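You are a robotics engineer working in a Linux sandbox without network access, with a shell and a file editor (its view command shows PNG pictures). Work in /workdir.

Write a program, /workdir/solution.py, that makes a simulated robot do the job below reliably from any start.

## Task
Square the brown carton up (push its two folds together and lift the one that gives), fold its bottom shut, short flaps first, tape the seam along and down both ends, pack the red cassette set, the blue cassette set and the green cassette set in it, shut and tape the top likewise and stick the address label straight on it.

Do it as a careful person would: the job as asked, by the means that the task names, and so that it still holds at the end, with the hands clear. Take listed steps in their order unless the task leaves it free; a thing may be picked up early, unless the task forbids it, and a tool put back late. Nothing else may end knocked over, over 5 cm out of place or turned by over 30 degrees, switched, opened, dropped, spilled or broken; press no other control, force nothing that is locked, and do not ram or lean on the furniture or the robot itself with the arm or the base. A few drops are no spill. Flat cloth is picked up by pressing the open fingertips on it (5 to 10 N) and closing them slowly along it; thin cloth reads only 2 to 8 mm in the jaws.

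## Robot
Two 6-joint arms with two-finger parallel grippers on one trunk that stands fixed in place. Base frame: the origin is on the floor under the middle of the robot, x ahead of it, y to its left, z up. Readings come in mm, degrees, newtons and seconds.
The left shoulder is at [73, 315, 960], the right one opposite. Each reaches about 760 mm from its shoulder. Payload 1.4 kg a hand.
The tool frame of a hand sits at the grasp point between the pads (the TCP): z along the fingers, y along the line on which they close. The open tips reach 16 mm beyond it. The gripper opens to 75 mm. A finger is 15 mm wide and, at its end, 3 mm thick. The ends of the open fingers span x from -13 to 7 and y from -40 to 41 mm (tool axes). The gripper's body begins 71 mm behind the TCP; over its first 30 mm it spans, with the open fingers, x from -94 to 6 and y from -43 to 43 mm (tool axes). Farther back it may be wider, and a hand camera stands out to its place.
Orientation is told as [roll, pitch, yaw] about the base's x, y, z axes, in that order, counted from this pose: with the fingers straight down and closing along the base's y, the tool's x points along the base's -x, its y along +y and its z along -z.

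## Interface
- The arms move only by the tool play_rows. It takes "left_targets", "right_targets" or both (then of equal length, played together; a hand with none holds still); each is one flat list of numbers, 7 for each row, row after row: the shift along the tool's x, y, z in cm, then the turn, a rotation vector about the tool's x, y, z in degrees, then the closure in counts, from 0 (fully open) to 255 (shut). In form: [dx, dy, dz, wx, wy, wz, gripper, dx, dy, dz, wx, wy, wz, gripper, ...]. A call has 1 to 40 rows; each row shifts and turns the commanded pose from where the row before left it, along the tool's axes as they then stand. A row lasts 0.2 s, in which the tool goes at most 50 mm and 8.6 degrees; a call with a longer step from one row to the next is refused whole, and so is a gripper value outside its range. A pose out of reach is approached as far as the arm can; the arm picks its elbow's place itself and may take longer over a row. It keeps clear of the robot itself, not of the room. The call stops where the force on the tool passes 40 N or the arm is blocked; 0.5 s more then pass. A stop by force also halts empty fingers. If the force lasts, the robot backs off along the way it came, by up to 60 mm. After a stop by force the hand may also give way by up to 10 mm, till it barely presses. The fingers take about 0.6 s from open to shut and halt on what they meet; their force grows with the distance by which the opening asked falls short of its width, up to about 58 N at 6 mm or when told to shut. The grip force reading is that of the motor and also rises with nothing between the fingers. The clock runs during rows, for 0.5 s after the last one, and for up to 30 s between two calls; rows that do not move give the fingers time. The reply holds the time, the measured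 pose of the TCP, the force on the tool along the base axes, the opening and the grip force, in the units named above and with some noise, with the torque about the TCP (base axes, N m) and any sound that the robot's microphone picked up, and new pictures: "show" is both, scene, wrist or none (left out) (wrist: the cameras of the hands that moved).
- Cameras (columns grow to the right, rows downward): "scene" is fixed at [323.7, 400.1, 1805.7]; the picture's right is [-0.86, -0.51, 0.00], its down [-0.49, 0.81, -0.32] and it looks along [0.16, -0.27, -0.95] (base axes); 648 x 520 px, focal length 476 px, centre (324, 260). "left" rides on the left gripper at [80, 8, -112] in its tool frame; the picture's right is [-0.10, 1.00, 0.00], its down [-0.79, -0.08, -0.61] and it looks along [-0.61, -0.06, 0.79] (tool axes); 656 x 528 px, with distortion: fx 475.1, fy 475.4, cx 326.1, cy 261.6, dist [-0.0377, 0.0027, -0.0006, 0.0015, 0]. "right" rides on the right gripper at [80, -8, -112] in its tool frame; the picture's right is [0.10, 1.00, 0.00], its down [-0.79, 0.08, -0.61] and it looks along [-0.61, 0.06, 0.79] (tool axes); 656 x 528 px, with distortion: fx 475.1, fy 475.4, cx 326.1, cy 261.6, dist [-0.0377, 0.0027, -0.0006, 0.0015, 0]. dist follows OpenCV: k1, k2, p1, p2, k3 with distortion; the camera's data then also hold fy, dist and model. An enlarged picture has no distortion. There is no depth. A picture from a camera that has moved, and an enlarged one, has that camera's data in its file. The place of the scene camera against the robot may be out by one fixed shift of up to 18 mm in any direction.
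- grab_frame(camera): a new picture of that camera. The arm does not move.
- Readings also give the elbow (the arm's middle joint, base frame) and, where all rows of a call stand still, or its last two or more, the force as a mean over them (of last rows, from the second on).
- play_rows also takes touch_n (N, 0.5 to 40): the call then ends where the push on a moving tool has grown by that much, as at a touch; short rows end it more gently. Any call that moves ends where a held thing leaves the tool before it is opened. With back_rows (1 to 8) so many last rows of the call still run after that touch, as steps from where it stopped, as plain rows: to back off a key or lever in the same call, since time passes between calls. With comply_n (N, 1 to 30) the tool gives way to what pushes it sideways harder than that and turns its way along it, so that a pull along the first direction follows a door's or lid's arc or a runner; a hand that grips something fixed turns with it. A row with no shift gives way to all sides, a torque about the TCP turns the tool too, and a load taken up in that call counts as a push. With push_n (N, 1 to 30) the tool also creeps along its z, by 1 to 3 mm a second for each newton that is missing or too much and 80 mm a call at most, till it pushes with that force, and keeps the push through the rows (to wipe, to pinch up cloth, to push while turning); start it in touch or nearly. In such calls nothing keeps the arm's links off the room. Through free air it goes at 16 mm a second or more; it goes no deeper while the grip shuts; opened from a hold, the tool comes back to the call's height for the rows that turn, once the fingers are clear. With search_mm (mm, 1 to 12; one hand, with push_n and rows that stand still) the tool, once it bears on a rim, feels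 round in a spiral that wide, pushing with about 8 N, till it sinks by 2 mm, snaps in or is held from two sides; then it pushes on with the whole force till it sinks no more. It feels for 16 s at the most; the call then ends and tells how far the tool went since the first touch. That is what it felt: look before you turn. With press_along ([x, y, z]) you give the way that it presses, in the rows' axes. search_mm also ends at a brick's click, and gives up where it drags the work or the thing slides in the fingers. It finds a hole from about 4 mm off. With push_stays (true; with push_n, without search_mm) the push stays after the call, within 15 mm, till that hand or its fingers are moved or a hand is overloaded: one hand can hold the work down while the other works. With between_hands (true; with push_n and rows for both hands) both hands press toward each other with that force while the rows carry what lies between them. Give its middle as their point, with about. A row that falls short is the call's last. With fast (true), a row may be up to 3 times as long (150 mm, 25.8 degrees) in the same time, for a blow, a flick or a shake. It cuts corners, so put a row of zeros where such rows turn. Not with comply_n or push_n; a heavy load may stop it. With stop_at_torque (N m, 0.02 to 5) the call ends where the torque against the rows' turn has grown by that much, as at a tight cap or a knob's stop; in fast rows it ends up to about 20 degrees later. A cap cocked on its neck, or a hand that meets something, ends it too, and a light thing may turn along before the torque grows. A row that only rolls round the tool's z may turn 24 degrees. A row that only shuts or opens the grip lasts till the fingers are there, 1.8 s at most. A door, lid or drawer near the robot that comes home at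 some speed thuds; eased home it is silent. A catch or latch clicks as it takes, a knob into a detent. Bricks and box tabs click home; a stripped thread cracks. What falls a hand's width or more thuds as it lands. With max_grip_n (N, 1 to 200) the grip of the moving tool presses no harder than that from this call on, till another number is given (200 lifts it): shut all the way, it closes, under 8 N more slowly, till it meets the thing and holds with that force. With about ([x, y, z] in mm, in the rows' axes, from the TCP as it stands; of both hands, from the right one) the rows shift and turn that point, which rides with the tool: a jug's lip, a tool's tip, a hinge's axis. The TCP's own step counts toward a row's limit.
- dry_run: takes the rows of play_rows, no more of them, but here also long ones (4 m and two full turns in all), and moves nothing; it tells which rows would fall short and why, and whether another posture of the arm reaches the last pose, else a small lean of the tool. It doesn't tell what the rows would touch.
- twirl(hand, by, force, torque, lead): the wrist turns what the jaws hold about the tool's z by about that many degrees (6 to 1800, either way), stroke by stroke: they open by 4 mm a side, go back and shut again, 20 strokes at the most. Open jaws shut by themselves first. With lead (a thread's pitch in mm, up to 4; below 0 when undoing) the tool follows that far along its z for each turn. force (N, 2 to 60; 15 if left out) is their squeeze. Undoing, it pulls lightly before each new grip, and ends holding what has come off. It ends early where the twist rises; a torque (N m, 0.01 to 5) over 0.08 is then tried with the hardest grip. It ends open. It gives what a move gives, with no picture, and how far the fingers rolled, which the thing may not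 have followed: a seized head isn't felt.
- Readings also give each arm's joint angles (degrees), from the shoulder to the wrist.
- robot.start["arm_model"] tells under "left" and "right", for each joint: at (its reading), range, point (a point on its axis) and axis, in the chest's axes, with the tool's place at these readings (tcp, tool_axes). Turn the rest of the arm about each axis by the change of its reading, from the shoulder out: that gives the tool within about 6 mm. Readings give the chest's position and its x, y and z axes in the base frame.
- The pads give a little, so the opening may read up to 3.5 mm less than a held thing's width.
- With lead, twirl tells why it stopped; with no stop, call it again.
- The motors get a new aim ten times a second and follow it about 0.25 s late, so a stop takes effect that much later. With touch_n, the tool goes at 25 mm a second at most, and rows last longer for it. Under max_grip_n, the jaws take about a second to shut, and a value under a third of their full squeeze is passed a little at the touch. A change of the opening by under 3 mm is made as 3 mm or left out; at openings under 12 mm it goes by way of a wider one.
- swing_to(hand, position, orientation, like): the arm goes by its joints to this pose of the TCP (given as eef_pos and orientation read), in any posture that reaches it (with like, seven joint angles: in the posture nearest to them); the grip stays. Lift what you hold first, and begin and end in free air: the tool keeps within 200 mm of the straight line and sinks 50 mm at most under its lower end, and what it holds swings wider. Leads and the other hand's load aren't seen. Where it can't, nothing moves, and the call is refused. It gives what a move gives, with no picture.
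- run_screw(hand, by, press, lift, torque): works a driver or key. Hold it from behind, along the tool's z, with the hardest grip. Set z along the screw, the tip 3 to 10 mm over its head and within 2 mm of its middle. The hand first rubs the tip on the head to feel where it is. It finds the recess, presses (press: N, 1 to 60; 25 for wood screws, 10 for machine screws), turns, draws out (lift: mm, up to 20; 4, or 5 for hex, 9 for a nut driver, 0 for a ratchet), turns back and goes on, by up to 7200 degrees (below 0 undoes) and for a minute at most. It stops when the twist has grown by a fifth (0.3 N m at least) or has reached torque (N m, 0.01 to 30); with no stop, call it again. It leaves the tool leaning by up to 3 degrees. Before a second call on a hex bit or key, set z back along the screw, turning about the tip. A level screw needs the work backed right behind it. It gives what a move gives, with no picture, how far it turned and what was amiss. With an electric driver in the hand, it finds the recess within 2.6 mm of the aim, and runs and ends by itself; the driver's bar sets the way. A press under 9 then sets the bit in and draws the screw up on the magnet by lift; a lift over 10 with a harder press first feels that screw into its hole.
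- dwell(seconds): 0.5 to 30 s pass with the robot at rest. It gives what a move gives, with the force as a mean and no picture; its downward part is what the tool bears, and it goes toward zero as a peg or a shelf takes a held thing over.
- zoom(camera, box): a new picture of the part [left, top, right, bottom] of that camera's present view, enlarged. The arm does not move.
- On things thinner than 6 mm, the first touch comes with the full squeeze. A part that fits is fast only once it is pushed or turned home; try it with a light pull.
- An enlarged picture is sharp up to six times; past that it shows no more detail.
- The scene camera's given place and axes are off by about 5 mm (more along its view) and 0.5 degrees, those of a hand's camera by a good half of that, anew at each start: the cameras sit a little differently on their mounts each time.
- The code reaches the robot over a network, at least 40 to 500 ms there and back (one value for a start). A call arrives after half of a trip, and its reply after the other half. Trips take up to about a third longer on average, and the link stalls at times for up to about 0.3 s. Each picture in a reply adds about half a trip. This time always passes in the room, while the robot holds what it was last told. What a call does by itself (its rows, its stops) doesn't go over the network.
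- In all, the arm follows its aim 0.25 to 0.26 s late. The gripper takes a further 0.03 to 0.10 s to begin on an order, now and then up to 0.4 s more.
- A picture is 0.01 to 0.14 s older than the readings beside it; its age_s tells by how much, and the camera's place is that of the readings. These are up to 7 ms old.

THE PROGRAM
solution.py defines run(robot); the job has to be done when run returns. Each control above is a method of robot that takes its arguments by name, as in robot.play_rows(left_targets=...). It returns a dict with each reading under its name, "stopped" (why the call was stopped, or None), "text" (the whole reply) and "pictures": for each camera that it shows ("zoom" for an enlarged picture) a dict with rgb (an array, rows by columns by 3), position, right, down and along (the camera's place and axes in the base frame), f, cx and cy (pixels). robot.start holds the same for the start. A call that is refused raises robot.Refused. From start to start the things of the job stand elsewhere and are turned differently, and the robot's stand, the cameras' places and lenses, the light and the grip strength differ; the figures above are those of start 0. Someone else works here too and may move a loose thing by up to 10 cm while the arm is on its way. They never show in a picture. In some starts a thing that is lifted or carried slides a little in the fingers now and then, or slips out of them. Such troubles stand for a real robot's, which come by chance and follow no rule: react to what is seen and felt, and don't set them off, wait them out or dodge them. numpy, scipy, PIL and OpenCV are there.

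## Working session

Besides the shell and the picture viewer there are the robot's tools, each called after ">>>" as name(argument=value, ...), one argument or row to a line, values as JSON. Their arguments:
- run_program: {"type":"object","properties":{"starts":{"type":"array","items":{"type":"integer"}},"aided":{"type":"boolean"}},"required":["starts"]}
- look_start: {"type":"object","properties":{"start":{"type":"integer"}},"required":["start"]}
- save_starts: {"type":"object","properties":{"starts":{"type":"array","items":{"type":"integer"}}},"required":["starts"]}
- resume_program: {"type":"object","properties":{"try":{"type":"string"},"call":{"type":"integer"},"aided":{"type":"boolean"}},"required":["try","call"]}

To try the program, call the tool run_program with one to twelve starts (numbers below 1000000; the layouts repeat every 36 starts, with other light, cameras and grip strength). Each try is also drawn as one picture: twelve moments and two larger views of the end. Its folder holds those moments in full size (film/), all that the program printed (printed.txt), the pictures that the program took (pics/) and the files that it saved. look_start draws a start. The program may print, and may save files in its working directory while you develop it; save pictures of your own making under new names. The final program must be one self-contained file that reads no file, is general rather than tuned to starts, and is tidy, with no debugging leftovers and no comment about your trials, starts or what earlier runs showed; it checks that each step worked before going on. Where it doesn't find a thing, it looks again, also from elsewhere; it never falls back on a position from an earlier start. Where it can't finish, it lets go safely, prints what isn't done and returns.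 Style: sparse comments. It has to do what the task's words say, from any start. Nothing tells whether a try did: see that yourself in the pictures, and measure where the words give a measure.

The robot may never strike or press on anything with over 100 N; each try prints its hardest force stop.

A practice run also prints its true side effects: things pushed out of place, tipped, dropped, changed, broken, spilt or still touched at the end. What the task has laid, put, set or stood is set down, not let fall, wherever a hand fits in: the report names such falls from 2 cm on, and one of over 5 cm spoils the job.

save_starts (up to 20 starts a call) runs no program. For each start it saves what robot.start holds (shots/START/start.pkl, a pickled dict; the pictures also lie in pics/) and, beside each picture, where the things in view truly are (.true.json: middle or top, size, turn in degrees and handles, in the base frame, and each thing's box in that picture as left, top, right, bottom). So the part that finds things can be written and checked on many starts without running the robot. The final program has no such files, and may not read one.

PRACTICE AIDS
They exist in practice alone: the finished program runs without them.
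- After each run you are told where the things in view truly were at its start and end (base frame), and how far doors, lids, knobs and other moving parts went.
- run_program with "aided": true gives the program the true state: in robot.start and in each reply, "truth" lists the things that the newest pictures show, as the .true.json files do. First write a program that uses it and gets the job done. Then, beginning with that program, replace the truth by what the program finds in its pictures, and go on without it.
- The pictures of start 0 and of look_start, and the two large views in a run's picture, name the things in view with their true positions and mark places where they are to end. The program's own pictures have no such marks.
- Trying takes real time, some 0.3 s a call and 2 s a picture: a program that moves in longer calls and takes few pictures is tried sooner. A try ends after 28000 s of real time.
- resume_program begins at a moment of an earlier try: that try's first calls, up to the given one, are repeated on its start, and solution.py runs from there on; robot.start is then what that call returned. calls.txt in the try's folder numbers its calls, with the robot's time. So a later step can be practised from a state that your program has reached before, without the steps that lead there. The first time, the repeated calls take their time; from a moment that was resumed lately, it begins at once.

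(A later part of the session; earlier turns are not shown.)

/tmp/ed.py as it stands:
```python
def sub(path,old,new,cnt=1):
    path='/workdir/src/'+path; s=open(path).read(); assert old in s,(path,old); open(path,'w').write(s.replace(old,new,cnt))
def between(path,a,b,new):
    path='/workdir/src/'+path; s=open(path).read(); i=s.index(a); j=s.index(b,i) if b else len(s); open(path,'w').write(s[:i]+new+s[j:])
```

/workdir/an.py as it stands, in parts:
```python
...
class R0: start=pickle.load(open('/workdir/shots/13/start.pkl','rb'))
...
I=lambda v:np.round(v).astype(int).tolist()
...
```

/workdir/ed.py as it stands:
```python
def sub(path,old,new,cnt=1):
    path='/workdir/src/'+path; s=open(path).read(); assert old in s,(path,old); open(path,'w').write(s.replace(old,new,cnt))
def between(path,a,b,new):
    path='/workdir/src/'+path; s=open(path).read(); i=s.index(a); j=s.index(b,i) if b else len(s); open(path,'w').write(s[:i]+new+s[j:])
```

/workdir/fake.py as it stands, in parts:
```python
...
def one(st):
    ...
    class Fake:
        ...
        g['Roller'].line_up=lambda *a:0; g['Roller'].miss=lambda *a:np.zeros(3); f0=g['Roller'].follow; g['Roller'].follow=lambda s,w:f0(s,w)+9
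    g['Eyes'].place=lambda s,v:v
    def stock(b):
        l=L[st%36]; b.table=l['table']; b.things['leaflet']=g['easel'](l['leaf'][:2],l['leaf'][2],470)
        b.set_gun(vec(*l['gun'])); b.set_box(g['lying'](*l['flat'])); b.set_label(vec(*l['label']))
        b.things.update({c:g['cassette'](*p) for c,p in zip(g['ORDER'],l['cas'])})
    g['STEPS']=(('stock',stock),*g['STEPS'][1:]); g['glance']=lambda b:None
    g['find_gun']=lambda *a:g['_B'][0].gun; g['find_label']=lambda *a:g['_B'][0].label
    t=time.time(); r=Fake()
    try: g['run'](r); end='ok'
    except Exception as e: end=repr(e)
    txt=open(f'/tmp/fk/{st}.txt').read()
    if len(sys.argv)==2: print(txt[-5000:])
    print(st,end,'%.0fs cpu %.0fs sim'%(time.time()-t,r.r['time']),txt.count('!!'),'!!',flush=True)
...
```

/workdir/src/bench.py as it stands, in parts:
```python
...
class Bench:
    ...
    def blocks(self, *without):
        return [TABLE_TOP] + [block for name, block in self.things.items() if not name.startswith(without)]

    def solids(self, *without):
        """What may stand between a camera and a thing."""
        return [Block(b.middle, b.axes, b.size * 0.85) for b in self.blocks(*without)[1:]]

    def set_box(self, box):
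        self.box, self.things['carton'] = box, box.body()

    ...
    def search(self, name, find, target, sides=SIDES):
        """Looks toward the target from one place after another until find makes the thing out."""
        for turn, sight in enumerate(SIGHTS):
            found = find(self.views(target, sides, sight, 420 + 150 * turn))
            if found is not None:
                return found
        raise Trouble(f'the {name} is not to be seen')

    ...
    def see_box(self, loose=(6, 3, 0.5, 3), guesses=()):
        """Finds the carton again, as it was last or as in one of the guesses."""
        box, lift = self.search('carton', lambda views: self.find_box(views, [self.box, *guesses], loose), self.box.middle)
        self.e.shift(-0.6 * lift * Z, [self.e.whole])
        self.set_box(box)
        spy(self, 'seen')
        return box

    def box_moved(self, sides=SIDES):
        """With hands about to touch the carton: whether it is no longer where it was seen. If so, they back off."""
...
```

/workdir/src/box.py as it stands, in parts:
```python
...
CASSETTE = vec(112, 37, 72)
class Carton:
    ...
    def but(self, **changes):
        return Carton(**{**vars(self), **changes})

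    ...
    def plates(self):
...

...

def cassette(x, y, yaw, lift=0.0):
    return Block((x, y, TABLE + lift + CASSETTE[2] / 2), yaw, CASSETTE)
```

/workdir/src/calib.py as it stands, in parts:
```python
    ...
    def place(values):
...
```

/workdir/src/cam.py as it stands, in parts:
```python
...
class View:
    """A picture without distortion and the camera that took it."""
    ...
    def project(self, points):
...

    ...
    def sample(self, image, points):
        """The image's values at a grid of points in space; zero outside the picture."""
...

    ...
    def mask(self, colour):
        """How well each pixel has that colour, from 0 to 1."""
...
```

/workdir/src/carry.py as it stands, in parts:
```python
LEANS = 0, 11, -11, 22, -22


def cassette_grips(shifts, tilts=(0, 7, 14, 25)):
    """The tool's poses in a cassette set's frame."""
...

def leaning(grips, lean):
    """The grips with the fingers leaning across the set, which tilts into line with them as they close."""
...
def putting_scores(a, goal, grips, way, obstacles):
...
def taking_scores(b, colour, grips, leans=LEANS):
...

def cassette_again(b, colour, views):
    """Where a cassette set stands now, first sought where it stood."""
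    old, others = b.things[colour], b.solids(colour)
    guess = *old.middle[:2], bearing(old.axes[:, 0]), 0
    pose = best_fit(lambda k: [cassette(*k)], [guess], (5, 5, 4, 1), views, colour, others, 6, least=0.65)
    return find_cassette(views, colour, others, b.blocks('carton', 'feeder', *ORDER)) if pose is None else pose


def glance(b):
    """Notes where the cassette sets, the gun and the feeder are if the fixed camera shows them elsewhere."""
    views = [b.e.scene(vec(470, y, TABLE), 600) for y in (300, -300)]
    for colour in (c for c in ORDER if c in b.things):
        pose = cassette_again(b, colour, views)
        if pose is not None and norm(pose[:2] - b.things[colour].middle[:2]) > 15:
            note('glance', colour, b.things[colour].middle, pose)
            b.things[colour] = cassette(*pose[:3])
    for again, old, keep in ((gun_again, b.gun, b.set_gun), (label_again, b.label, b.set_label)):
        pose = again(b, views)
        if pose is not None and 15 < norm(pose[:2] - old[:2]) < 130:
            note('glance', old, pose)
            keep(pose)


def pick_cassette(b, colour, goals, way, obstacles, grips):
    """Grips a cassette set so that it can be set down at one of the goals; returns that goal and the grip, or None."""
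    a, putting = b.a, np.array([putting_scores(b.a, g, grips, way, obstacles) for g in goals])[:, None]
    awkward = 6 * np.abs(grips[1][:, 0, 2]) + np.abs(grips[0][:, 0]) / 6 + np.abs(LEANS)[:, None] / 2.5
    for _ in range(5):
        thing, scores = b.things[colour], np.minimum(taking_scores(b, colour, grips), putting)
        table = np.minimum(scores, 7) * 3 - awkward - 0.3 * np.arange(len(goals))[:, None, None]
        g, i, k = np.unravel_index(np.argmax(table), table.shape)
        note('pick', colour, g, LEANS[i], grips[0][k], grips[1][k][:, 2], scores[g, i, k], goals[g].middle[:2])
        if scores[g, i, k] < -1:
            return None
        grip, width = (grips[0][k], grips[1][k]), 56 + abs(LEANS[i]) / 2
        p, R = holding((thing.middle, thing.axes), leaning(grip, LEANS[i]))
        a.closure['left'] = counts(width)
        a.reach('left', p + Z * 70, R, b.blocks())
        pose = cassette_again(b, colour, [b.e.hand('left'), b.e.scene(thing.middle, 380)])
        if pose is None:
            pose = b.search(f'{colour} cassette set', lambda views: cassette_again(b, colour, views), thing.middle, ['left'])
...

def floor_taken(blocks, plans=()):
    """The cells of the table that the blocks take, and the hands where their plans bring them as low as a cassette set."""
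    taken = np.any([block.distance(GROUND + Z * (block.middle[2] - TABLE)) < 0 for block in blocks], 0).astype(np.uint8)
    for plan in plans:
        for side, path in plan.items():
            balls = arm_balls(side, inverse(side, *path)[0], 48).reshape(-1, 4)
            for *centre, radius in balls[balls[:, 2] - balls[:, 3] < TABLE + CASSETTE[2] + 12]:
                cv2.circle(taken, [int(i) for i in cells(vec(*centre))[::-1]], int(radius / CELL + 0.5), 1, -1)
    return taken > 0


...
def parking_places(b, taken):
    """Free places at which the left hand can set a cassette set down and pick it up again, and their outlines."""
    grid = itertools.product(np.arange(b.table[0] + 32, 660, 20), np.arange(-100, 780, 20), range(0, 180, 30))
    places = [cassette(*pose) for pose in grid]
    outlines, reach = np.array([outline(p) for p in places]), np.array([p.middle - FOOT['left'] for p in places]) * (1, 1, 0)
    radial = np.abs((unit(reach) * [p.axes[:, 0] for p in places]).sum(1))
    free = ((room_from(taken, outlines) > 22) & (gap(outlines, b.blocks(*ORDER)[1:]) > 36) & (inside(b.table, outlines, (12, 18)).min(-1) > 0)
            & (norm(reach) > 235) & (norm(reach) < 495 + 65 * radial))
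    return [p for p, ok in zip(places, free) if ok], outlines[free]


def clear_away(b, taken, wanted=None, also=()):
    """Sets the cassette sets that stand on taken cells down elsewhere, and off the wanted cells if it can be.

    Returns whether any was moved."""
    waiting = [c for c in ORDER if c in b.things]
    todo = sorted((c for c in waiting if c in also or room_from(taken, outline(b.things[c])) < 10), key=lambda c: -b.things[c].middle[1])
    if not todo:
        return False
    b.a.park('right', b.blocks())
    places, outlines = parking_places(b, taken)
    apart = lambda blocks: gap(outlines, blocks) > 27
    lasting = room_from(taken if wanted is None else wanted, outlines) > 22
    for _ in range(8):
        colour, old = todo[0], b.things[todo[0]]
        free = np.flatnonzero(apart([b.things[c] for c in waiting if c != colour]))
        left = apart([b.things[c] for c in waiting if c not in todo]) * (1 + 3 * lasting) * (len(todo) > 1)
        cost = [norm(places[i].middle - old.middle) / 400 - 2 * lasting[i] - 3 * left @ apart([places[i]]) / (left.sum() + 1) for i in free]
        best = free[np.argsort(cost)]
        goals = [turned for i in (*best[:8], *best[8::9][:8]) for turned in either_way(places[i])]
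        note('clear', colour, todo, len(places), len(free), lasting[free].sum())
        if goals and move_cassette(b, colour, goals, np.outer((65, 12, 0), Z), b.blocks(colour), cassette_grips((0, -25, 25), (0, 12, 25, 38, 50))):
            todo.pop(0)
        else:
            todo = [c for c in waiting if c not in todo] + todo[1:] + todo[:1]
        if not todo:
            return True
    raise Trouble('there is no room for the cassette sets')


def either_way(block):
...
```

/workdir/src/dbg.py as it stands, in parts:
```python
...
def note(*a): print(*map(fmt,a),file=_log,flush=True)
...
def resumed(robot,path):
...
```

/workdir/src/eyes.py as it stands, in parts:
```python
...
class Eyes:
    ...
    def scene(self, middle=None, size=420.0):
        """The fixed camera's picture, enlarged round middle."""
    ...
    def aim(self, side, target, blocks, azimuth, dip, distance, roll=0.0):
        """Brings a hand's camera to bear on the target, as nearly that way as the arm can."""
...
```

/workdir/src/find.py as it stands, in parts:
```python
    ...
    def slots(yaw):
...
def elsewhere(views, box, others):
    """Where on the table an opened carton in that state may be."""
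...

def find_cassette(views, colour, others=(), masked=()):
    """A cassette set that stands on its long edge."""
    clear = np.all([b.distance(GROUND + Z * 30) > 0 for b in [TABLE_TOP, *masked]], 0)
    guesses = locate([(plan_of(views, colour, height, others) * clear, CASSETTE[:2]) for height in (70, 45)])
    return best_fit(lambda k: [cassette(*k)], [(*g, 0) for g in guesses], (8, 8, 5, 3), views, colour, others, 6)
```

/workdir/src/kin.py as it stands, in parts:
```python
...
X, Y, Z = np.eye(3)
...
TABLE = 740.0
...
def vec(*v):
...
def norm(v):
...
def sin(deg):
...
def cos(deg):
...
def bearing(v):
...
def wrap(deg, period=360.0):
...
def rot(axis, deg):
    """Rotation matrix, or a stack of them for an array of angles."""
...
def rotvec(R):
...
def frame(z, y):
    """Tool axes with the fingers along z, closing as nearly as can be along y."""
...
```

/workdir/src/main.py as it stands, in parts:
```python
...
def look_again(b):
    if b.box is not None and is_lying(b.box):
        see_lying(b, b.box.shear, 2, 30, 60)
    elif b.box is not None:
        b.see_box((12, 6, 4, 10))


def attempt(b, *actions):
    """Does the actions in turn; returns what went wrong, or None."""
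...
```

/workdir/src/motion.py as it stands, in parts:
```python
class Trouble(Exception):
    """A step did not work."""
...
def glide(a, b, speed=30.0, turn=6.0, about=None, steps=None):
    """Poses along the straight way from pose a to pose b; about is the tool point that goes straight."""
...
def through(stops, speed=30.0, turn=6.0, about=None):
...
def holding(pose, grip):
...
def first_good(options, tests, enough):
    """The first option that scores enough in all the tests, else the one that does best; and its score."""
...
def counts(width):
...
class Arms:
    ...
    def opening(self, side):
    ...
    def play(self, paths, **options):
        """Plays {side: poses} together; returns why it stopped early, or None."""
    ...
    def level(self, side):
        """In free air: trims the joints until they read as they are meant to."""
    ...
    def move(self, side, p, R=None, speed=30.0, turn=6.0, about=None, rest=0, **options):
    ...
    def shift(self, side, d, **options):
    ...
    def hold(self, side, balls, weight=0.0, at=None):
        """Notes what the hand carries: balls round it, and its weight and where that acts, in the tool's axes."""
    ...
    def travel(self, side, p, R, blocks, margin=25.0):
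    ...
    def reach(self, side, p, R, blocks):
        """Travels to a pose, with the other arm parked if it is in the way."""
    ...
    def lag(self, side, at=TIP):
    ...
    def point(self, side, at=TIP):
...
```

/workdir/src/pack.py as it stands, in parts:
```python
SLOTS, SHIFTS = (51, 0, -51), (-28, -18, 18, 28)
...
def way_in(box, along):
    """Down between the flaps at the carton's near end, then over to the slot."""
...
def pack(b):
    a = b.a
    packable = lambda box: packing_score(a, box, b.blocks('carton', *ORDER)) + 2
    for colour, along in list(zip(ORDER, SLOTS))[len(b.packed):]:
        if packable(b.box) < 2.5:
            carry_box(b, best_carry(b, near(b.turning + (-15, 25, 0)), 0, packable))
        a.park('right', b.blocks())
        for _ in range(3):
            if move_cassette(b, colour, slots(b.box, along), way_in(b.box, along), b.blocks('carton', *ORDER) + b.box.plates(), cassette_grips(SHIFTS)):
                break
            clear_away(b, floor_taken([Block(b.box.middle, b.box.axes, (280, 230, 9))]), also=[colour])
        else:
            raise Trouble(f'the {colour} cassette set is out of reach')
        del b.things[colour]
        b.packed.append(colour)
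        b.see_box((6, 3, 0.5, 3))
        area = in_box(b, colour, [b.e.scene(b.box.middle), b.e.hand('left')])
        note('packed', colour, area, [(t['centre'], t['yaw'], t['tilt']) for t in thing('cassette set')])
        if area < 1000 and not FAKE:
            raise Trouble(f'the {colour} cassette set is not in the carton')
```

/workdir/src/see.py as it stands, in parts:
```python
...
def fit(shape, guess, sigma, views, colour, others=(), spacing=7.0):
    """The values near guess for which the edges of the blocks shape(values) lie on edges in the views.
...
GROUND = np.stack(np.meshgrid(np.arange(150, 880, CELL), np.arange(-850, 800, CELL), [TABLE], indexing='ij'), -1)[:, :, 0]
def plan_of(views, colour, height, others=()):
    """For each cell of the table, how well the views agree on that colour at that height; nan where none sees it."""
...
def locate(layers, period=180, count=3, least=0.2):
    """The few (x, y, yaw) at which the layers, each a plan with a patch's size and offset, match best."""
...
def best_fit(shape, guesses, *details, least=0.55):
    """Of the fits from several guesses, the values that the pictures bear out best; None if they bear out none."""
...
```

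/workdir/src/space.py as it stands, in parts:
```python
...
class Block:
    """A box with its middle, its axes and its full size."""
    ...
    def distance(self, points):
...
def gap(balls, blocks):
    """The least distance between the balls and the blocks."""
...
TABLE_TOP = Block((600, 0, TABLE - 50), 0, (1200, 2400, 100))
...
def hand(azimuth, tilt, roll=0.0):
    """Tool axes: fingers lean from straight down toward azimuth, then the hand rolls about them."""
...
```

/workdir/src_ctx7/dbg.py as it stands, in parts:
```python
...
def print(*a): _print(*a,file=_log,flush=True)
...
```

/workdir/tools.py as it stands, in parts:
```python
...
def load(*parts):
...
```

```bash
cd /workdir && cat > /tmp/e4.py <<'EOF'
import sys; sys.path.insert(0,'/workdir')
from ed import *
between('box.py','def cassette(',None,'''def cassette(x, y, yaw, lift=0.0):
    return Block((x, y, TABLE + lift + CASSETTE[2] / 2), yaw, CASSETTE)


def toppled(x, y, yaw, lift=0.0):
    return Block((x, y, TABLE + lift + CASSETTE[1] / 2), rot(Z, yaw) @ rot(X, 90), CASSETTE)
''')
between('find.py','def find_cassette',None,'''def cassette_guesses(views, colour, form, others, masked):
    clear = np.all([b.distance(GROUND + Z * 30) > 0 for b in [TABLE_TOP, *masked]], 0)
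    *plan, top = np.abs(form(0, 0, 0).axes) @ CASSETTE
    return locate([(plan_of(views, colour, height, others) * clear, plan) for height in (top - 2, 0.62 * top)])


def find_cassette(views, colour, others=(), masked=()):
    """A cassette set that stands on its long edge."""
    guesses = [(*g, 0) for g in cassette_guesses(views, colour, cassette, others, masked)]
    return best_fit(lambda k: [cassette(*k)], guesses, (8, 8, 5, 3), views, colour, others, 6)
''')
between('carry.py','def cassette_again','def floor_taken','''def cassette_again(b, colour, views):
    """A cassette set as it stands or lies now, first sought where it was; or None."""
    old, others, masked = b.things[colour], b.solids(colour), b.blocks('carton', 'feeder', *ORDER)
    yaw, found, best = bearing(old.axes[:, 0]), None, 0.58
    for form, anywhere in itertools.product((cassette, toppled), (False, True)):
        for guess in cassette_guesses(views, colour, form, others, masked) if anywhere else [(*old.middle[:2], yaw)]:
            k, support, _ = fit(lambda k: [form(*k)], (*guess, 0), (6, 6, 4, 1.5), views, colour, others, 6)
            SUPPORT.append((form.__name__[0], anywhere, int(100 * support)))
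            if support > best:
                found, best = form(*k[:2], yaw + wrap(k[2] - yaw, 180)), support + 0.05
            if best > 0.88:
                return found
    return found


def seek_cassette(b, colour):
    b.things[colour] = b.search(f'{colour} cassette set', lambda views: cassette_again(b, colour, views), b.things[colour].middle, ['left'])


def stays_put(b, colour):
    """With the left hand over a cassette set: finds it again and returns whether it is about as it was."""
    old = b.things[colour]
    now = cassette_again(b, colour, [b.e.hand('left'), b.e.scene(old.middle, 380)])
    if now is None:
        seek_cassette(b, colour)
        return False
    b.things[colour] = now
    return norm(now.middle - old.middle) < 12 and norm(rotvec(old.axes.T @ now.axes)) < 10


def glance(b):
    """Notes where the cassette sets, the gun and the feeder are if the fixed camera shows them elsewhere."""
    views = [b.e.scene(vec(470, y, TABLE), 600) for y in (300, -300)]
    for colour in (c for c in ORDER if c in b.things):
        now = cassette_again(b, colour, views)
        if now is not None and norm(now.middle - b.things[colour].middle) > 15:
            note('glance', colour, b.things[colour].middle, now.middle)
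            b.things[colour] = now
    for again, old, keep in ((gun_again, b.gun, b.set_gun), (label_again, b.label, b.set_label)):
        pose = again(b, views)
        if pose is not None and 15 < norm(pose[:2] - old[:2]) < 130:
            note('glance', old, pose)
            keep(pose)


def hold_cassette(a, grip):
    centres = (np.array(list(itertools.product((-42, 0, 42), (0,), (-20, 20)))) - grip[0]) @ grip[1]
    a.hold('left', np.column_stack([centres, np.full(6, 23)]), 1.7, -grip[0] @ grip[1])


def scooping(thing, grip, side):
    """A toppled set all but fills the jaws: one finger goes down beside it and nudges it along while the other comes down."""
    finger, poses = vec(0, 37.5 * side * np.sign(grip[1][2, 1]), 16), []
    for beside, up, roll in ((12, 65, 22), (12, 0, 22), (-5, 0, 22), (-9, 0, 12), (-13, 0, 0)):
        R = rot(X, side * roll) @ grip[1]
        poses.append(holding((thing.middle, thing.axes), (grip[0] + grip[1] @ finger + vec(0, up, side * beside) - R @ finger, R)))
    return poses


def righting_plan(b, colour):
    """The grip on a toppled set, the side it is scooped from, and the place where it is rolled nearly upright."""
    a, thing, around = b.a, b.things[colour], b.blocks(colour)
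    score = lambda poses: a.score('left', *(np.array([x]) for x in zip(*poses)), 75, around[1:], around[:1], False)[0]
    grips = [(vec(0, 21.5, 0), frame(vec(sin(tilt), -cos(tilt), 0), Z * flip)) for tilt in (0, 18, -18, 35, -35) for flip in (1, -1)]
    (grip, side), taking = first_good(itertools.product(grips, (1, -1)), [lambda option: score(scooping(thing, *option))], 5)
    places, outlines = parking_places(b, floor_taken([b.things['carton']]))
    places = sorted(itertools.compress(places, gap(outlines, around[1:]) > 45), key=lambda p: norm(p.middle - thing.middle))

    def way(place, roll):
        p, R = holding((place.middle + Z * 5, place.axes @ rot(X, 16) @ rot(Y, roll)), grip)
        return [(p + Z * 60, R), (p, R), (p - R[:, 2] * 55, R)]

    ways = (way(turned, roll) for place in places[::3] for turned in either_way(place) for roll in (0, 180))
    poses, putting = first_good(ways, [score], 5)
    note('right', colour, taking, putting, grip[1][:, 2], poses and poses[1][0])
    if min(taking, putting) < -2:
        raise Trouble(f'the toppled {colour} cassette set is out of reach')
    return grip, side, poses


def right_cassette(b, colour):
    """Stands a toppled cassette set on its long edge again."""
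    a, (grip, side, (over, down, away)) = b.a, righting_plan(b, colour)
    a.closure['left'] = 0
    a.reach('left', *scooping(b.things[colour], grip, side)[0], b.blocks())
    a.level('left')
    if not stays_put(b, colour):
        return
    poses = scooping(b.things[colour], grip, side)
    a.move('left', *poses[0])
    a.play({'left': through(poses[:2], 12) + through(poses[1:], 3, 2.5)})
    note('scooped', a.lag('left'))
    gripped = 66 < a.grip('left', 0, max_grip_n=14) < 74
    note('gripped', a.opening('left'))
    if gripped:
        hold_cassette(a, grip)
        a.shift('left', Z * 35, speed=10)
        a.travel('left', *over, b.blocks(colour))
        a.level('left')
        a.move('left', *down, speed=6)
        a.hold('left', None)
        b.things[colour] = cassette(*a.point('left')[:2], bearing(down[1] @ grip[1][0]))
    a.grip('left', 75)
    a.move('left', *(away if gripped else poses[0]), speed=6)
    seek_cassette(b, colour)


def pick_cassette(b, colour, goals, way, obstacles, grips):
    """Grips a cassette set so that it can be set down at one of the goals; returns that goal and the grip, or None."""
    a, putting = b.a, np.array([putting_scores(b.a, g, grips, way, obstacles) for g in goals])[:, None]
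    awkward = 6 * np.abs(grips[1][:, 0, 2]) + np.abs(grips[0][:, 0]) / 6 + np.abs(LEANS)[:, None] / 2.5
    for _ in range(8):
        thing = b.things[colour]
        if thing.axes[2, 2] < 0.5:
            right_cassette(b, colour)
            continue
        scores = np.minimum(taking_scores(b, colour, grips) - 2, putting)
        table = np.minimum(scores, 7) * 3 - awkward - 0.3 * np.arange(len(goals))[:, None, None]
        g, i, k = np.unravel_index(np.argmax(table), table.shape)
        note('pick', colour, g, LEANS[i], grips[0][k], grips[1][k][:, 2], scores[g, i, k], goals[g].middle[:2])
        if scores[g, i, k] < -1:
            return None
        grip, width = (grips[0][k], grips[1][k]), 56 + abs(LEANS[i]) / 2
        p, R = holding((thing.middle, thing.axes), leaning(grip, LEANS[i]))
        a.closure['left'] = counts(width)
        a.reach('left', p + Z * 70, R, b.blocks())
        if not stays_put(b, colour):
            continue
        p, R = holding((b.things[colour].middle, b.things[colour].axes), leaning(grip, LEANS[i]))
        a.move('left', p + Z * 45, R)
        if not a.move('left', p, speed=12) and 30 < a.grip('left', 0, max_grip_n=14) < 42 + abs(LEANS[i]) / 1.5:
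            hold_cassette(a, grip)
            return goals[g], grip
        a.grip('left', width)
        a.move('left', p + Z * 70, R)
        seek_cassette(b, colour)
    raise Trouble(f'the {colour} cassette set could not be gripped')


def lower_cassette(b, colour, stops, ready):
    """Takes the held set down by the stops; returns whether it got there, and else lifts it out again."""
    a = b.a
    a.travel('left', *stops[0], b.blocks(colour), margin=26)
    a.level('left')
    if not ready():
        return False
    stopped = a.play({'left': through(stops[:-1], 16) + glide(stops[-2], (stops[-1][0] - Z * 2, stops[-1][1]), 4)})
    note('put', a.lag('left'), a.opening('left'), a.reply['left_grasp_force'])
    left = stops[-1][0] - a.pose('left')[0]
    if norm(left) < 14 or not stopped and norm(left[:2]) < 8 and norm(left) < 19:
        return True
    a.play({'left': through([a.pose('left')] + [stop for stop in stops[::-1] if stop[0][2] > a.pose('left')[0][2]], 16)})
    return False


def move_cassette(b, colour, goals, way, obstacles, grips, ready=lambda: True):
    """Carries a cassette set to one of the goals, to which way leads down; returns False if no grip serves.

    If the goal is not ready or free, the set goes back to where it stood."""
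    a = b.a
    for _ in range(4):
        picked = pick_cassette(b, colour, goals, way, obstacles, grips)
        if picked is None:
            return False
        (goal, grip), home = picked, a.aim['left']
        p, R = holding((goal.middle, goal.axes), grip)
        stops = [(p + offset, R) for offset in way]
        try:
            a.shift('left', Z * 35, speed=10)
            if not lower_cassette(b, colour, stops, ready):
                goal, stops = None, [(home[0] + offset, home[1]) for offset in STRAIGHT_DOWN]
                lower_cassette(b, colour, stops, lambda: True)
        except Slipped:
            b.things[colour] = cassette(*a.point('left')[:2], bearing(a.pose('left')[1] @ grip[1][0]))
            a.hold('left', None)
            a.grip('left', 47)
            a.move('left', vec(*a.aim['left'][0][:2], max(a.aim['left'][0][2], stops[0][0][2])), speed=20)
            seek_cassette(b, colour)
            glance(b)
            continue
        a.hold('left', None)
        a.grip('left', 47)
        a.play({'left': through(stops[::-1], 22)})
        if goal is None:
            raise Trouble(f'the place for the {colour} cassette set is not free')
        b.things[colour] = goal
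        return True
    raise Trouble(f'the {colour} cassette set keeps slipping')


''')
sub('carry.py','LEANS = 0, 11, -11, 22, -22\n','LEANS = 0, 11, -11, 22, -22\nSTRAIGHT_DOWN = np.outer((85, 12, 0), Z)\n')
sub('carry.py','goals, np.outer((65, 12, 0), Z), b.blocks(colour)','goals, STRAIGHT_DOWN, b.blocks(colour)')
sub('carry.py','norm(reach) < 495 + 65 * radial','norm(reach) < 475 + 55 * radial')
sub('carry.py','gap(outlines, blocks) > 27','gap(outlines, blocks) > 30')
sub('pack.py','''            if move_cassette(b, colour, slots(b.box, along), way_in(b.box, along), b.blocks('carton', *ORDER) + b.box.plates(), cassette_grips(SHIFTS)):
''','''            if move_cassette(b, colour, slots(b.box, along), way_in(b.box, along), b.blocks('carton', *ORDER) + b.box.plates(),
                             cassette_grips(SHIFTS), lambda: not b.box_moved(['left'])):
''')
sub('main.py','''        b.see_box((12, 6, 4, 10))
''','''        b.see_box((12, 6, 4, 10))
    if b.label is not None:
        glance(b)
''')
EOF
python3 /tmp/e4.py; ./mk3.sh 12 -; grep -n "views.pkl" *.py | head -5; sed -n 1,25p pv.py
```

```text
cas.py:2:f=open(glob.glob('runs/'+sys.argv[1]+'*')[0]+'/views.pkl','rb'); last=None
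jumps.py:5:    with open(d+'/views.pkl','rb') as f:
solution.py:2973:        with open('views.pkl','ab') as f: pickle.dump({k:(cv2.imencode('.jpg',x,[1,97])[1] if k=='rgb' else x) for k,x in vars(v).items() if k not in('masks','free')},f)
tools.py:36:    with open(d+'/views.pkl','rb') as f:
from tools import *
# pv.py RUN COLS W from to [kind] : montage of pictures by number
d=glob.glob('runs/'+sys.argv[1]+'*')[0]; n=lambda f:int(os.path.basename(f).split('_')[0])
fs=[f for f in sorted(glob.glob(d+'/pics/*.png'),key=n) if int(sys.argv[4])<=n(f)<=int(sys.argv[5]) and (len(sys.argv)<7 or any(k in f for k in sys.argv[6:]))]
ims=[]
for f in fs[:16]:
    im=(255*(np.array(Image.open(f).convert('RGB'))/255.)**.7).astype(np.uint8); cv2.putText(im,os.path.basename(f)[:-4],(4,22),0,.8,(255,255,0),2); ims.append(im)
print(len(fs)); grid(ims,int(sys.argv[2]),int(sys.argv[3]))
```

```bash
cd /workdir && sed -n 30,50p tools.py | cut -c1-220; cat cas.py; python3 - <<'EOF'
import pickle
f=open('/workdir/runs/077_start20/views.pkl','rb'); v=pickle.load(f); print(v.keys()); print([t for t in v['truth'] if 'cass' in t['name']])
EOF
sed -n 1,30p src/cam.py
```

```text
    img=np.clip(img*1.25,0,255).astype(np.uint8)
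    for u in v.project(P)*k+M[:,2]:
        if np.abs(u).max()<3000: cv2.circle(img,tuple(np.rint(u*16).astype(int)),10,col,-1,cv2.LINE_AA,4)
    return img
def all_views(G,d):
    V=[]
    with open(d+'/views.pkl','rb') as f:
        while True:
            try: x=pickle.load(f)
            except EOFError: break
            v=G['View'].__new__(G['View']); vars(v).update(x); v.rgb=cv2.imdecode(v.rgb,1); V.append(v)
    return V
def survey(G,d):
    F,Zr,er,wh,marks=pickle.load(open(d+'/cal.pkl','rb')); G['FOOT'].update(F); G['ZERO'].update(Zr)
    e=G['Eyes'].__new__(G['Eyes']); e.error,e.white=er,wh
    class A:
        def resume(s): pass
    e.a=A(); V=[e.place(v) for v in all_views(G,d)[1:]]; e.whole=V[0]
    T={}
    for v in V:
        for t in v.truth or []:
import pickle,sys,glob
f=open(glob.glob('runs/'+sys.argv[1]+'*')[0]+'/views.pkl','rb'); last=None
while 1:
    try: v=pickle.load(f)
    except EOFError: break
    c=[(*map(int,t['centre']),int(t['yaw']),t['tilt']) for t in v['truth'] if t['name']==(sys.argv[2] if len(sys.argv)>2 else 'cassette set')]
    seen=globals().setdefault('seen',set())
    new=[x for x in c if not any(abs(x[0]-y[0])+abs(x[1]-y[1])+abs(x[2]-y[2])<4 for y in seen)]
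    if new: print(v['n'],round(v['t']),v['source'],new); seen|=set(new)
dict_keys(['source', 'rgb', 'K', 'p', 'R', 'mount', 'arms', 'white', 'truth', 't', 'n', 'cal'])
[{'name': 'cassette set', 'centre': [628.0, 250.0, 776.0], 'size': [112.0, 37.0, 72.0], 'yaw': -145.0, 'tilt': 0, 'foot_top_z': [740.0, 812.0]}, {'name': 'cassette set', 'centre': [464.0, 300.0, 776.0], 'size': [112.0, 37.0, 72.0], 'yaw': 72.0, 'tilt': 0, 'foot_top_z': [740.0, 812.0]}, {'name': 'cassette set', 'centre': [499.0, 453.0, 776.0], 'size': [112.0, 37.0, 72.0], 'yaw': 58.0, 'tilt': 0, 'foot_top_z': [740.0, 812.0]}]
# Hue, half its width, least and most saturation, least and most brightness, all against the table's grey.
COLOURS = {'red': (-8, 17, 0.25, 9, -2.2, 9), 'green': (-143, 25, 0.2, 9, -1.8, 9), 'blue': (120, 25, 0.25, 9, -1.6, 9),
           'card': (-58, 13, 0.22, 0.75, -1.4, 9), 'tape': (-66, 12, 0.68, 9, -1.7, 9),
           'dark': (0, 999, -9, 0.35, -9, -0.7), 'paper': (0, 999, -9, 0.2, -0.3, 9)}


def within(x, low, high, soft):
    return np.clip(np.minimum(x - low, high - x) / soft + 0.5, 0, 1)


class View:
    """A picture without distortion and the camera that took it."""

    def __init__(self, picture, source):
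        self.source, self.rgb = source, np.ascontiguousarray(picture['rgb'])
        self.K = np.array([[picture['f'], 0, picture['cx'] - 0.5],
                           [0, picture.get('fy', picture['f']), picture['cy'] - 0.5], [0, 0, 1]])
        if picture.get('dist') is not None:
            self.rgb = cv2.undistort(self.rgb, self.K, np.array(picture['dist'], float))
        self.p = np.array(picture['position'], float)
        self.R = Rot.from_matrix(np.column_stack([picture[k] for k in ('right', 'down', 'along')])).as_matrix()

    def reset(self, white):
        self.free = np.pad(np.ones(np.subtract(self.rgb.shape[:2], 8), np.float32), 4)
        self.white, self.masks = white, {}

    def project(self, points):
        d = (np.asarray(points, float) - self.p) @ self.R
        return d[..., :2] / np.maximum(d[..., 2:], 1e-3) * self.K.diagonal()[:2] + self.K[:2, 2]
```

```bash
cd /workdir && grep -n -A22 "def place" src/eyes.py | cut -c1-200; cat > /tmp/t2.py <<'EOF'
import sys,time; sys.path.insert(0,'/workdir')
from an import *
import an
def views_of(d):
    with open(d+'/views.pkl','rb') as f:
        while True:
            try: x=pickle.load(f)
            except EOFError: return
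            yield x
def ready(b,x):
    v=View.__new__(View); vars(v).update(x); v.rgb=cv2.imdecode(v.rgb,1); return b.e.place(v)
for st in map(int,sys.argv[1:]):
    d=f'/workdir/runs/077_start{st}'; b=resumed(R0,d+'/ck_0.pkl'); X=list(views_of(d))
    start={c:b.things[c] for c in ORDER}; n0=pickle.load(open(d+'/ck_0.pkl','rb'))['call']; shown=0
    for x,y in zip(X,X[1:]):
        if x['source']!='left' or y['source']!='scene' or x['n']<=n0: continue
        c=View.__new__(View); vars(c).update(x)
        T=[t for t in x['truth'] if t['name']=='cassette set' and abs(c.project(np.array(t['centre']))-(326,261)).max()<230 and t['centre'][2]<779.5]
        if not T: continue
        V=[ready(b,x),ready(b,y)]
        for t in T:
            pt=np.array(t['centre']); 
            if abs(V[1].project(pt)-(324,260)).max()>90: continue
            col=max(ORDER,key=lambda k:sum(v.sample(v.mask(k),pt+Z*np.array([0,10,20,30])[:,None]).sum() for v in V))
            b.things={k:v for k,v in b.things.items() if k not in ORDER and k!='carton'}
            b.things[col]=cassette(pt[0]+3,pt[1]-3,t['yaw']+2); del SUPPORT[1:]
            r=cassette_again(b,col,V)
            print(st,x['n'],col,I(pt),t['yaw'],t['tilt'],'->',r and (I(r.middle-pt),int(wrap(bearing(r.axes[:,0])-t['yaw'],180)),'up' if r.axes[2,2]>.5 else 'FLAT'),' '.join(f'{a}{int(w)}:{s}' for a,w,s in SUPPORT[1:]))
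            shown+=1
        if shown>9: break
EOF
OMP_NUM_THREADS=1 python3 /tmp/t2.py 20 18 23 > /tmp/o1.txt 2>&1 & OMP_NUM_THREADS=1 python3 /tmp/t2.py 13 14 17 22 > /tmp/o2.txt 2>&1; wait; cat /tmp/o1.txt /tmp/o2.txt | cut -c1-150
```

```text
26:    def place(self, view):
27-        error, source = self.error[view.source], view.source
28-        p, R = (np.zeros(3), np.eye(3)) if source == 'scene' else forward(source, view.arms[source][0] + ZERO[source])[:2]
29-        view.p, view.R = p + R @ (view.mount[0] + error[:3]), R @ view.mount[1] @ from_rotvec(error[3:])
30-        view.reset(self.white[source])
31-        for side, (q, width, load) in view.arms.items():
32-            for i, balls in enumerate(arm_solids(side, q + ZERO[side], width, load)):
33-                if side != source or i not in (1, 2, 4, 5):
34-                    view.hide(balls)
35-        return view
36-
37-    def hand(self, side):
38-        self.a.reply = self.robot.dwell(seconds=0.5)
39-        return self.view(side, self.robot.grab_frame(camera=side)['pictures'][side])
40-
41-    def scene(self, middle=None, size=420.0):
42-        """The fixed camera's picture, enlarged round middle."""
43-        if middle is None:
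44-            return self.view('scene', self.robot.grab_frame(camera='scene')['pictures']['scene'])
45-        whole = self.whole
46-        full = vec(*whole.rgb.shape[1::-1])
47-        half = full / 2 * np.clip(size * whole.K[0, 0] / norm(middle - whole.p) / full[1], 1 / 6, 0.99)
48-        centre = np.clip(whole.project(middle), half, full - half)
Traceback (most recent call last):
  File "/tmp/t2.py", line 24, in <module>
    col=max(ORDER,key=lambda k:sum(v.sample(v.mask(k),pt+Z*np.array([0,10,20,30])[:,None]).sum() for v in V))
  File "/tmp/t2.py", line 24, in <lambda>
    col=max(ORDER,key=lambda k:sum(v.sample(v.mask(k),pt+Z*np.array([0,10,20,30])[:,None]).sum() for v in V))
                               ~~~^^^^^^^^^^^^^^^^^^^^^^^^^^^^^^^^^^^^^^^^^^^^^^^^^^^^^^^^^^^^^^^^^^^^^^^^^^
  File "/tmp/t2.py", line 24, in <genexpr>
    col=max(ORDER,key=lambda k:sum(v.sample(v.mask(k),pt+Z*np.array([0,10,20,30])[:,None]).sum() for v in V))
                                   ~~~~~~~~^^^^^^^^^^^^^^^^^^^^^^^^^^^^^^^^^^^^^^^^^^^^^^^
  File "/workdir/solution.py", line 288, in sample
    return cv2.remap(image, np.clip(self.project(points), -9, 9999).astype(np.float32), None, cv2.INTER_LINEAR)
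           ~~~~~~~~~^^^^^^^^^^^^^^^^^^^^^^^^^^^^^^^^^^^^^^^^^^^^^^^^^^^^^^^^^^^^^^^^^^^^^^^^^^^^^^^^^^^^^^^^^^^
cv2.error: OpenCV(4.12.0) /io/opencv/modules/imgproc/src/imgwarp.cpp:1821: error: (-215:Assertion failed) ((map1.type() == CV_32FC2 || map1.type() == 

Traceback (most recent call last):
  File "/tmp/t2.py", line 24, in <module>
    col=max(ORDER,key=lambda k:sum(v.sample(v.mask(k),pt+Z*np.array([0,10,20,30])[:,None]).sum() for v in V))
  File "/tmp/t2.py", line 24, in <lambda>
    col=max(ORDER,key=lambda k:sum(v.sample(v.mask(k),pt+Z*np.array([0,10,20,30])[:,None]).sum() for v in V))
                               ~~~^^^^^^^^^^^^^^^^^^^^^^^^^^^^^^^^^^^^^^^^^^^^^^^^^^^^^^^^^^^^^^^^^^^^^^^^^^
  File "/tmp/t2.py", line 24, in <genexpr>
    col=max(ORDER,key=lambda k:sum(v.sample(v.mask(k),pt+Z*np.array([0,10,20,30])[:,None]).sum() for v in V))
                                   ~~~~~~~~^^^^^^^^^^^^^^^^^^^^^^^^^^^^^^^^^^^^^^^^^^^^^^^
  File "/workdir/solution.py", line 288, in sample
    return cv2.remap(image, np.clip(self.project(points), -9, 9999).astype(np.float32), None, cv2.INTER_LINEAR)
           ~~~~~~~~~^^^^^^^^^^^^^^^^^^^^^^^^^^^^^^^^^^^^^^^^^^^^^^^^^^^^^^^^^^^^^^^^^^^^^^^^^^^^^^^^^^^^^^^^^^^
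cv2.error: OpenCV(4.12.0) /io/opencv/modules/imgproc/src/imgwarp.cpp:1821: error: (-215:Assertion failed) ((map1.type() == CV_32FC2 || map1.type() == 
```

```bash
cd /workdir && sed -i 's/pt+Z\*np.array(\[0,10,20,30\])\[:,None\])/(pt+Z*np.array([0,10,20,30])[:,None])[None])/' /tmp/t2.py; OMP_NUM_THREADS=1 python3 /tmp/t2.py 20 18 23 > /tmp/o1.txt 2>&1 & OMP_NUM_THREADS=1 python3 /tmp/t2.py 13 14 17 22 > /tmp/o2.txt 2>&1; wait; cat /tmp/o1.txt /tmp/o2.txt | cut -c1-150
```

```text
20 108 green [499, 453, 776] 58.0 0 -> ([2, 0, 0], 0, 'up') c0:100
20 122 blue [464, 300, 776] 72.0 0 -> ([2, 1, 0], 0, 'up') c0:100
20 488 red [506, 542, 776] -150.0 0 -> ([2, 0, 0], 0, 'up') c0:87
20 514 blue [564, 503, 776] 30.0 0 -> ([3, 0, 0], 0, 'up') c0:100
20 560 green [405, 441, 776] -30.0 0 -> ([3, -1, 0], 0, 'up') c0:79 c1:79 c1:47 c1:71 t0:36 t1:27 t1:13 t1:10
20 575 green [536, 338, 758] -66.0 90 -> ([3, -3, 0], 0, 'FLAT') c0:36 c1:15 c1:36 c1:17 t0:100
20 579 green [536, 338, 758] -66.0 90 -> ([1, -1, 0], 0, 'FLAT') c0:60 c1:28 c1:18 c1:21 t0:100
20 583 green [536, 338, 758] -66.0 90 -> ([2, -1, 0], 0, 'FLAT') c0:49 c1:15 c1:18 c1:59 t0:99
20 587 green [536, 338, 758] -66.0 90 -> ([2, -1, 0], 0, 'FLAT') c0:36 c1:17 c1:37 c1:16 t0:100
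20 591 green [536, 338, 758] -66.0 90 -> ([1, -1, 0], 0, 'FLAT') c0:58 c1:33 c1:21 c1:15 t0:100
18 122 red [522, 87, 776] 174.0 0 -> ([-1, -2, 0], 0, 'up') c0:87
18 493 red [523, 499, 758] -180.0 90 -> ([1, -2, 0], 0, 'FLAT') c0:56 c1:23 c1:9 c1:29 t0:80 t1:17 t1:27 t1:28
18 497 red [523, 499, 758] -180.0 90 -> ([2, -1, 0], 0, 'FLAT') c0:46 c1:18 c1:18 c1:24 t0:87
18 501 red [523, 499, 758] -180.0 90 -> ([1, -3, 0], 0, 'FLAT') c0:40 c1:20 c1:29 c1:29 t0:88
18 501 green [618, 447, 778] 16.0 132 -> None c0:44 c1:50 c1:46 c1:23 t0:53 t1:50 t1:24 t1:45
18 505 red [523, 499, 758] -180.0 90 -> ([1, -2, 0], 0, 'FLAT') c0:49 c1:26 c1:28 c1:18 t0:85
18 509 red [523, 499, 758] -180.0 90 -> ([1, 0, 0], 0, 'FLAT') c0:44 c1:24 c1:29 c1:37 t0:85
18 509 blue [366, 362, 776] -90.0 0 -> ([2, -1, 0], 0, 'up') c0:82 c1:82 c1:52 c1:82 t0:36 t1:37 t1:37 t1:23
18 525 red [523, 499, 758] -180.0 90 -> ([1, -2, 0], 0, 'FLAT') c0:55 c1:25 c1:9 c1:13 t0:81 t1:17 t1:23 t1:29
18 529 red [523, 499, 758] -180.0 90 -> ([2, -1, 0], 0, 'FLAT') c0:46 c1:21 c1:18 c1:25 t0:86
23 121 red [423, 223, 776] 14.0 0 -> ([0, 0, 0], 0, 'up') c0:99
23 136 red [410, 337, 776] 22.0 0 -> ([0, 1, 0], 0, 'up') c0:95
23 522 red [352, 437, 776] 30.0 0 -> ([-1, 3, 0], 0, 'up') c0:89
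23 547 blue [601, 238, 776] 97.0 0 -> ([-1, 1, 0], 0, 'up') c0:94
23 572 green [609, 358, 776] 150.0 0 -> ([0, 1, 0], 0, 'up') c0:100
23 771 red [530, -27, 779] 60.0 0 -> None c0:0 t0:0
23 793 red [530, -27, 779] 60.0 0 -> None c0:0 t0:0
13 107 green [508, 344, 776] -116.0 0 -> ([-7, -5, 0], 0, 'up') c0:89
13 121 blue [346, 212, 776] 174.0 0 -> ([-8, -3, 0], 0, 'up') c0:100
13 465 red [334, 405, 776] -81.0 0 -> ([-6, -4, 0], 0, 'up') c0:93
13 490 blue [422, 407, 776] 90.0 0 -> ([-7, -5, 0], 0, 'up') c0:80 c1:80 c1:79 c1:51 t0:32 t1:33 t1:14 t1:18
13 515 green [261, 443, 776] -90.0 0 -> ([-7, -1, 0], 0, 'up') c0:86
13 882 red [474, -24, 779] 94.0 0 -> None c0:3 t0:0
14 110 red [473, 209, 776] 176.0 0 -> None c0:55 c1:55 c1:39 c1:46 t0:18 t1:36 t1:36 t1:18
14 110 blue [449, 292, 776] 26.0 0 -> ([0, -6, 0], 0, 'up') c0:100
14 124 red [473, 209, 776] 176.0 0 -> ([0, -8, 0], -1, 'up') c0:100
14 554 green [668, 323, 776] 89.0 0 -> ([2, -6, 0], 0, 'up') c0:74 c1:74 c1:60 c1:32 t0:36 t1:29 t1:17 t1:40
14 761 red [505, -39, 779] -123.0 0 -> None c0:0 t0:0
14 767 red [505, -39, 779] -123.0 0 -> None c0:0 t0:0
14 774 red [505, -39, 779] -123.0 0 -> None c0:0 t0:0
14 782 red [505, -39, 779] -123.0 0 -> None c0:0 t0:0
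14 803 red [505, -40, 779] -123.0 0 -> None c0:0 c1:28 c1:13 c1:9 t0:0
17 107 green [551, 512, 776] 145.0 0 -> ([-7, 2, 0], 0, 'up') c0:89
17 121 blue [423, 397, 776] -167.0 0 -> ([-12, 3, 0], 0, 'up') c0:61 c1:100
17 135 red [557, 363, 776] 79.0 0 -> ([-9, 2, 0], 0, 'up') c0:89
17 500 red [409, 597, 776] 30.0 0 -> ([-12, 6, 0], 0, 'up') c0:75 c1:76 c1:43 c1:56 t0:35 t1:22 t1:13 t1:17
17 500 blue [404, 515, 776] -150.0 0 -> ([-11, 5, 0], 0, 'up') c0:62 c1:62 c1:34 c1:37 t0:43 t1:38 t1:18 t1:43
17 525 blue [404, 515, 776] -150.0 0 -> ([-12, 6, 0], 0, 'up') c0:94
17 550 green [541, 592, 776] -150.0 0 -> ([-1, 13, 0], 0, 'up') c0:88
17 559 green [541, 592, 776] -150.0 0 -> ([-12, 9, 0], 0, 'up') c0:98
22 107 blue [506, 328, 776] 38.0 0 -> ([-7, 1, 0], 0, 'up') c0:100
22 121 red [366, 229, 776] 177.0 0 -> ([-6, 0, 0], 0, 'up') c0:86
22 551 red [522, 460, 776] -180.0 0 -> ([-7, 2, 0], 0, 'up') c0:100
22 576 blue [304, 402, 776] 60.0 0 -> ([-7, 2, 0], 0, 'up') c0:91
22 601 green [396, 439, 776] 82.0 0 -> ([-8, 2, 0], 0, 'up') c0:83
22 789 red [522, -42, 779] -125.0 0 -> None c0:0 c1:12 c1:15 c1:18 t0:0
22 811 red [522, -42, 779] -125.0 0 -> None c0:0 c1:37 c1:28 t0:0
```

```bash
cd /workdir && cat > /tmp/e5.py <<'EOF'
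import sys; sys.path.insert(0,'/workdir')
from ed import *
sub('carry.py','def cassette_again(b, colour, views):','def cassette_again(b, colour, views, least=0.58):')
sub('carry.py','bearing(old.axes[:, 0]), None, 0.58','bearing(old.axes[:, 0]), None, least')
sub('carry.py','''        now = cassette_again(b, colour, views)
        if now is not None and norm''','''        now = cassette_again(b, colour, views, 0.68)
        if now is not None and norm''')
sub('carry.py',"            SUPPORT.append((form.__name__[0], anywhere, int(100 * support)))\n","")
s=open('/workdir/fake.py').read()
s=s.replace("    t=time.time(); r=Fake()","""    rnd=np.random.default_rng(st); sb=g['Bench'].see_box; sl=g['see_lying']
    def see_box(b,*a,**k):
        who=inspect.stack(0)[1].function; box=b.box
        s={'stand_up':(9,4),'square':(5,2),'carry_box':(6,3),'shut':(5,2),'tape':(7,3)}.get(who)
        if s:
            shear=rnd.uniform(49,66) if who=='stand_up' else box.shear+rnd.normal(0,2.5) if who=='square' and abs(box.shear-90)<.01 else box.shear
            b.set_box(box.but(middle=box.middle+vec(*rnd.normal(0,s[0],2),0),axes=g['rot'](g['Z'],rnd.normal(0,s[1]))@box.axes,shear=shear))
        return sb(b,*a,**k)
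    def see_lying(b,*sh):
        who=inspect.stack(0)[1].function; p=g['flat_pose'](b.box)
        if who in('bring_carton','open_carton'): b.set_box(g['lying'](*(p+rnd.normal(0,(6,6,2))),b.box.shear))
        return sl(b,*sh)
    g['Bench'].see_box=see_box; g['see_lying']=see_lying
    t=time.time(); r=Fake()""")
open('/workdir/fake.py','w').write(s)
EOF
python3 /tmp/e5.py; ./mk3.sh 12 -; cat fk.sh; OMP_NUM_THREADS=1 timeout 560 python3 fake.py 15 19 21 16 17 33 30 12 2>&1 | tail -20
```

```text
#!/bin/bash
# fk.sh START... : why the fake runs ended
for s in "$@"; do echo "== $s $(grep -E '^(spot|turning|opening)' /tmp/fk/$s.txt | tr -s ' ' | tr '\n' ' ')"; grep -E "^(best|carry|slide|part|push|stand|square|pick|clear|label grip|lay|first|hold|press|straddle|gun lean|>>)" /tmp/fk/$s.txt | tail -${N:-3} | cut -c1-150; grep -o "in [a-z_]*$" /tmp/fk/$s.txt | cut -c4- | tr '\n' ' '; echo; done
19 Trouble('the carton cannot be reached from both sides') 33s cpu 362s sim 2 !!
21 ok 50s cpu 763s sim 1 !!
15 ok 124s cpu 784s sim 2 !!
16 NoWay('the arms cannot both get to their places') 52s cpu 673s sim 0 !!
33 ok 104s cpu 797s sim 2 !!
17 ok 122s cpu 826s sim 2 !!
12 ok 45s cpu 784s sim 0 !!
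30 ok 56s cpu 759s sim 1 !!
```

```bash
cd /workdir && N=8 ./fk.sh 19 16; grep -h '!!' /tmp/fk/{19,21,15,33,17,30}.txt | cut -c1-220
```

```text
== 19 spot 8 [485. -30. -40.] turning (435 40 7) 5 opening [440. 110. -82.] 7 
straddle 8.9 [[-0.59  0.   -0.81] [ 0.    1.    0.  ] [ 0.81  0.   -0.59]]
first 3.5 [-86.  72.  98.] [[-0.34  0.   -0.94] [ 0.    1.    0.  ] [ 0.94  0.   -0.34]]
>> 7 tape the bottom
hold 8.0 [[-0.77  0.   -0.64] [ 0.    1.    0.  ] [ 0.64  0.   -0.77]]
press 7.6 [-31.4  63.6  59.2] [[-0.7  -0.41 -0.58] [ 0.    0.82 -0.58] [ 0.71 -0.41 -0.57]]
>> 8 turn it over
best -60.0
best -1.3
run turn_over hop carry_box 
== 16 spot 8 [485. -50. -40.] turning (435 40 7) 5 opening [460. 110. -82.] 7 spot 8 [485. -70. -35.] 
>> 11 tape the top
hold 8.0 [[-0.77 -0.   -0.64] [-0.    1.    0.  ] [ 0.64 -0.   -0.77]]
press 9.5 [-25.1  65.9  62.3] [[ 0.38 -0.66  0.64] [-0.87 -0.5  -0.  ] [ 0.32 -0.56 -0.77]]
>> 12 stick the label on
label grip (85 0 -1 10) -4.9
label grip (81 -30 -1 10) 6
best -0.3
carry -0.3 [494.8 -55.3 790. ] [473.6 -15.2 789.2] ([-0.03 -0.99 -0.15] [ 0.74  0.64 -0.22])
bring_box hop carry_box travel_both 
!!REACH  move shift fold_long shut run one right (-7.4 2 [ 462.  -61. 1012.] [ 30.  55.  14.  95.  85. -16.])
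!!REACH  follow travel fold_long shut run one right (-1.5 0 [ 457.  -55. 1024.] [ 31.  48.  24.  89.  84. -15.])
!!REACH  move shift fold_long shut run one right (-1.1 2 [ 465.  -81. 1012.] [ 28.  47.  29.  89.  82. -25.])
!!REACH  move shift fold_long shut run one right (-5.8 2 [435.  -4. 998.] [ 38.  57.  14.  94.  83. -21.])
!!REACH  follow travel fold_long shut run one right (0.3 0 [ 430.    1. 1011.] [ 38.  50.  24.  88.  83. -20.])
!!REACH  move shift fold_long shut run one right (-7.4 2 [ 454.  -46. 1010.] [ 32.  55.  14.  95.  84. -19.])
!!REACH  follow travel fold_long shut run one right (-1.5 0 [ 449.  -40. 1022.] [ 33.  49.  24.  90.  83. -18.])
!!REACH  move shift fold_long shut run one right (-7.9 2 [ 442.  -23. 1003.] [ 35.  56.  14.  96.  81. -31.])
!!REACH  follow travel fold_long shut run one right (-1.7 0 [ 437.  -21. 1017.] [ 35.  49.  25.  90.  80. -30.])
!!REACH  move shift fold_long shut run one right (-0.3 2 [ 458.  -68. 1013.] [ 30.  47.  30.  88.  83. -22.])
```

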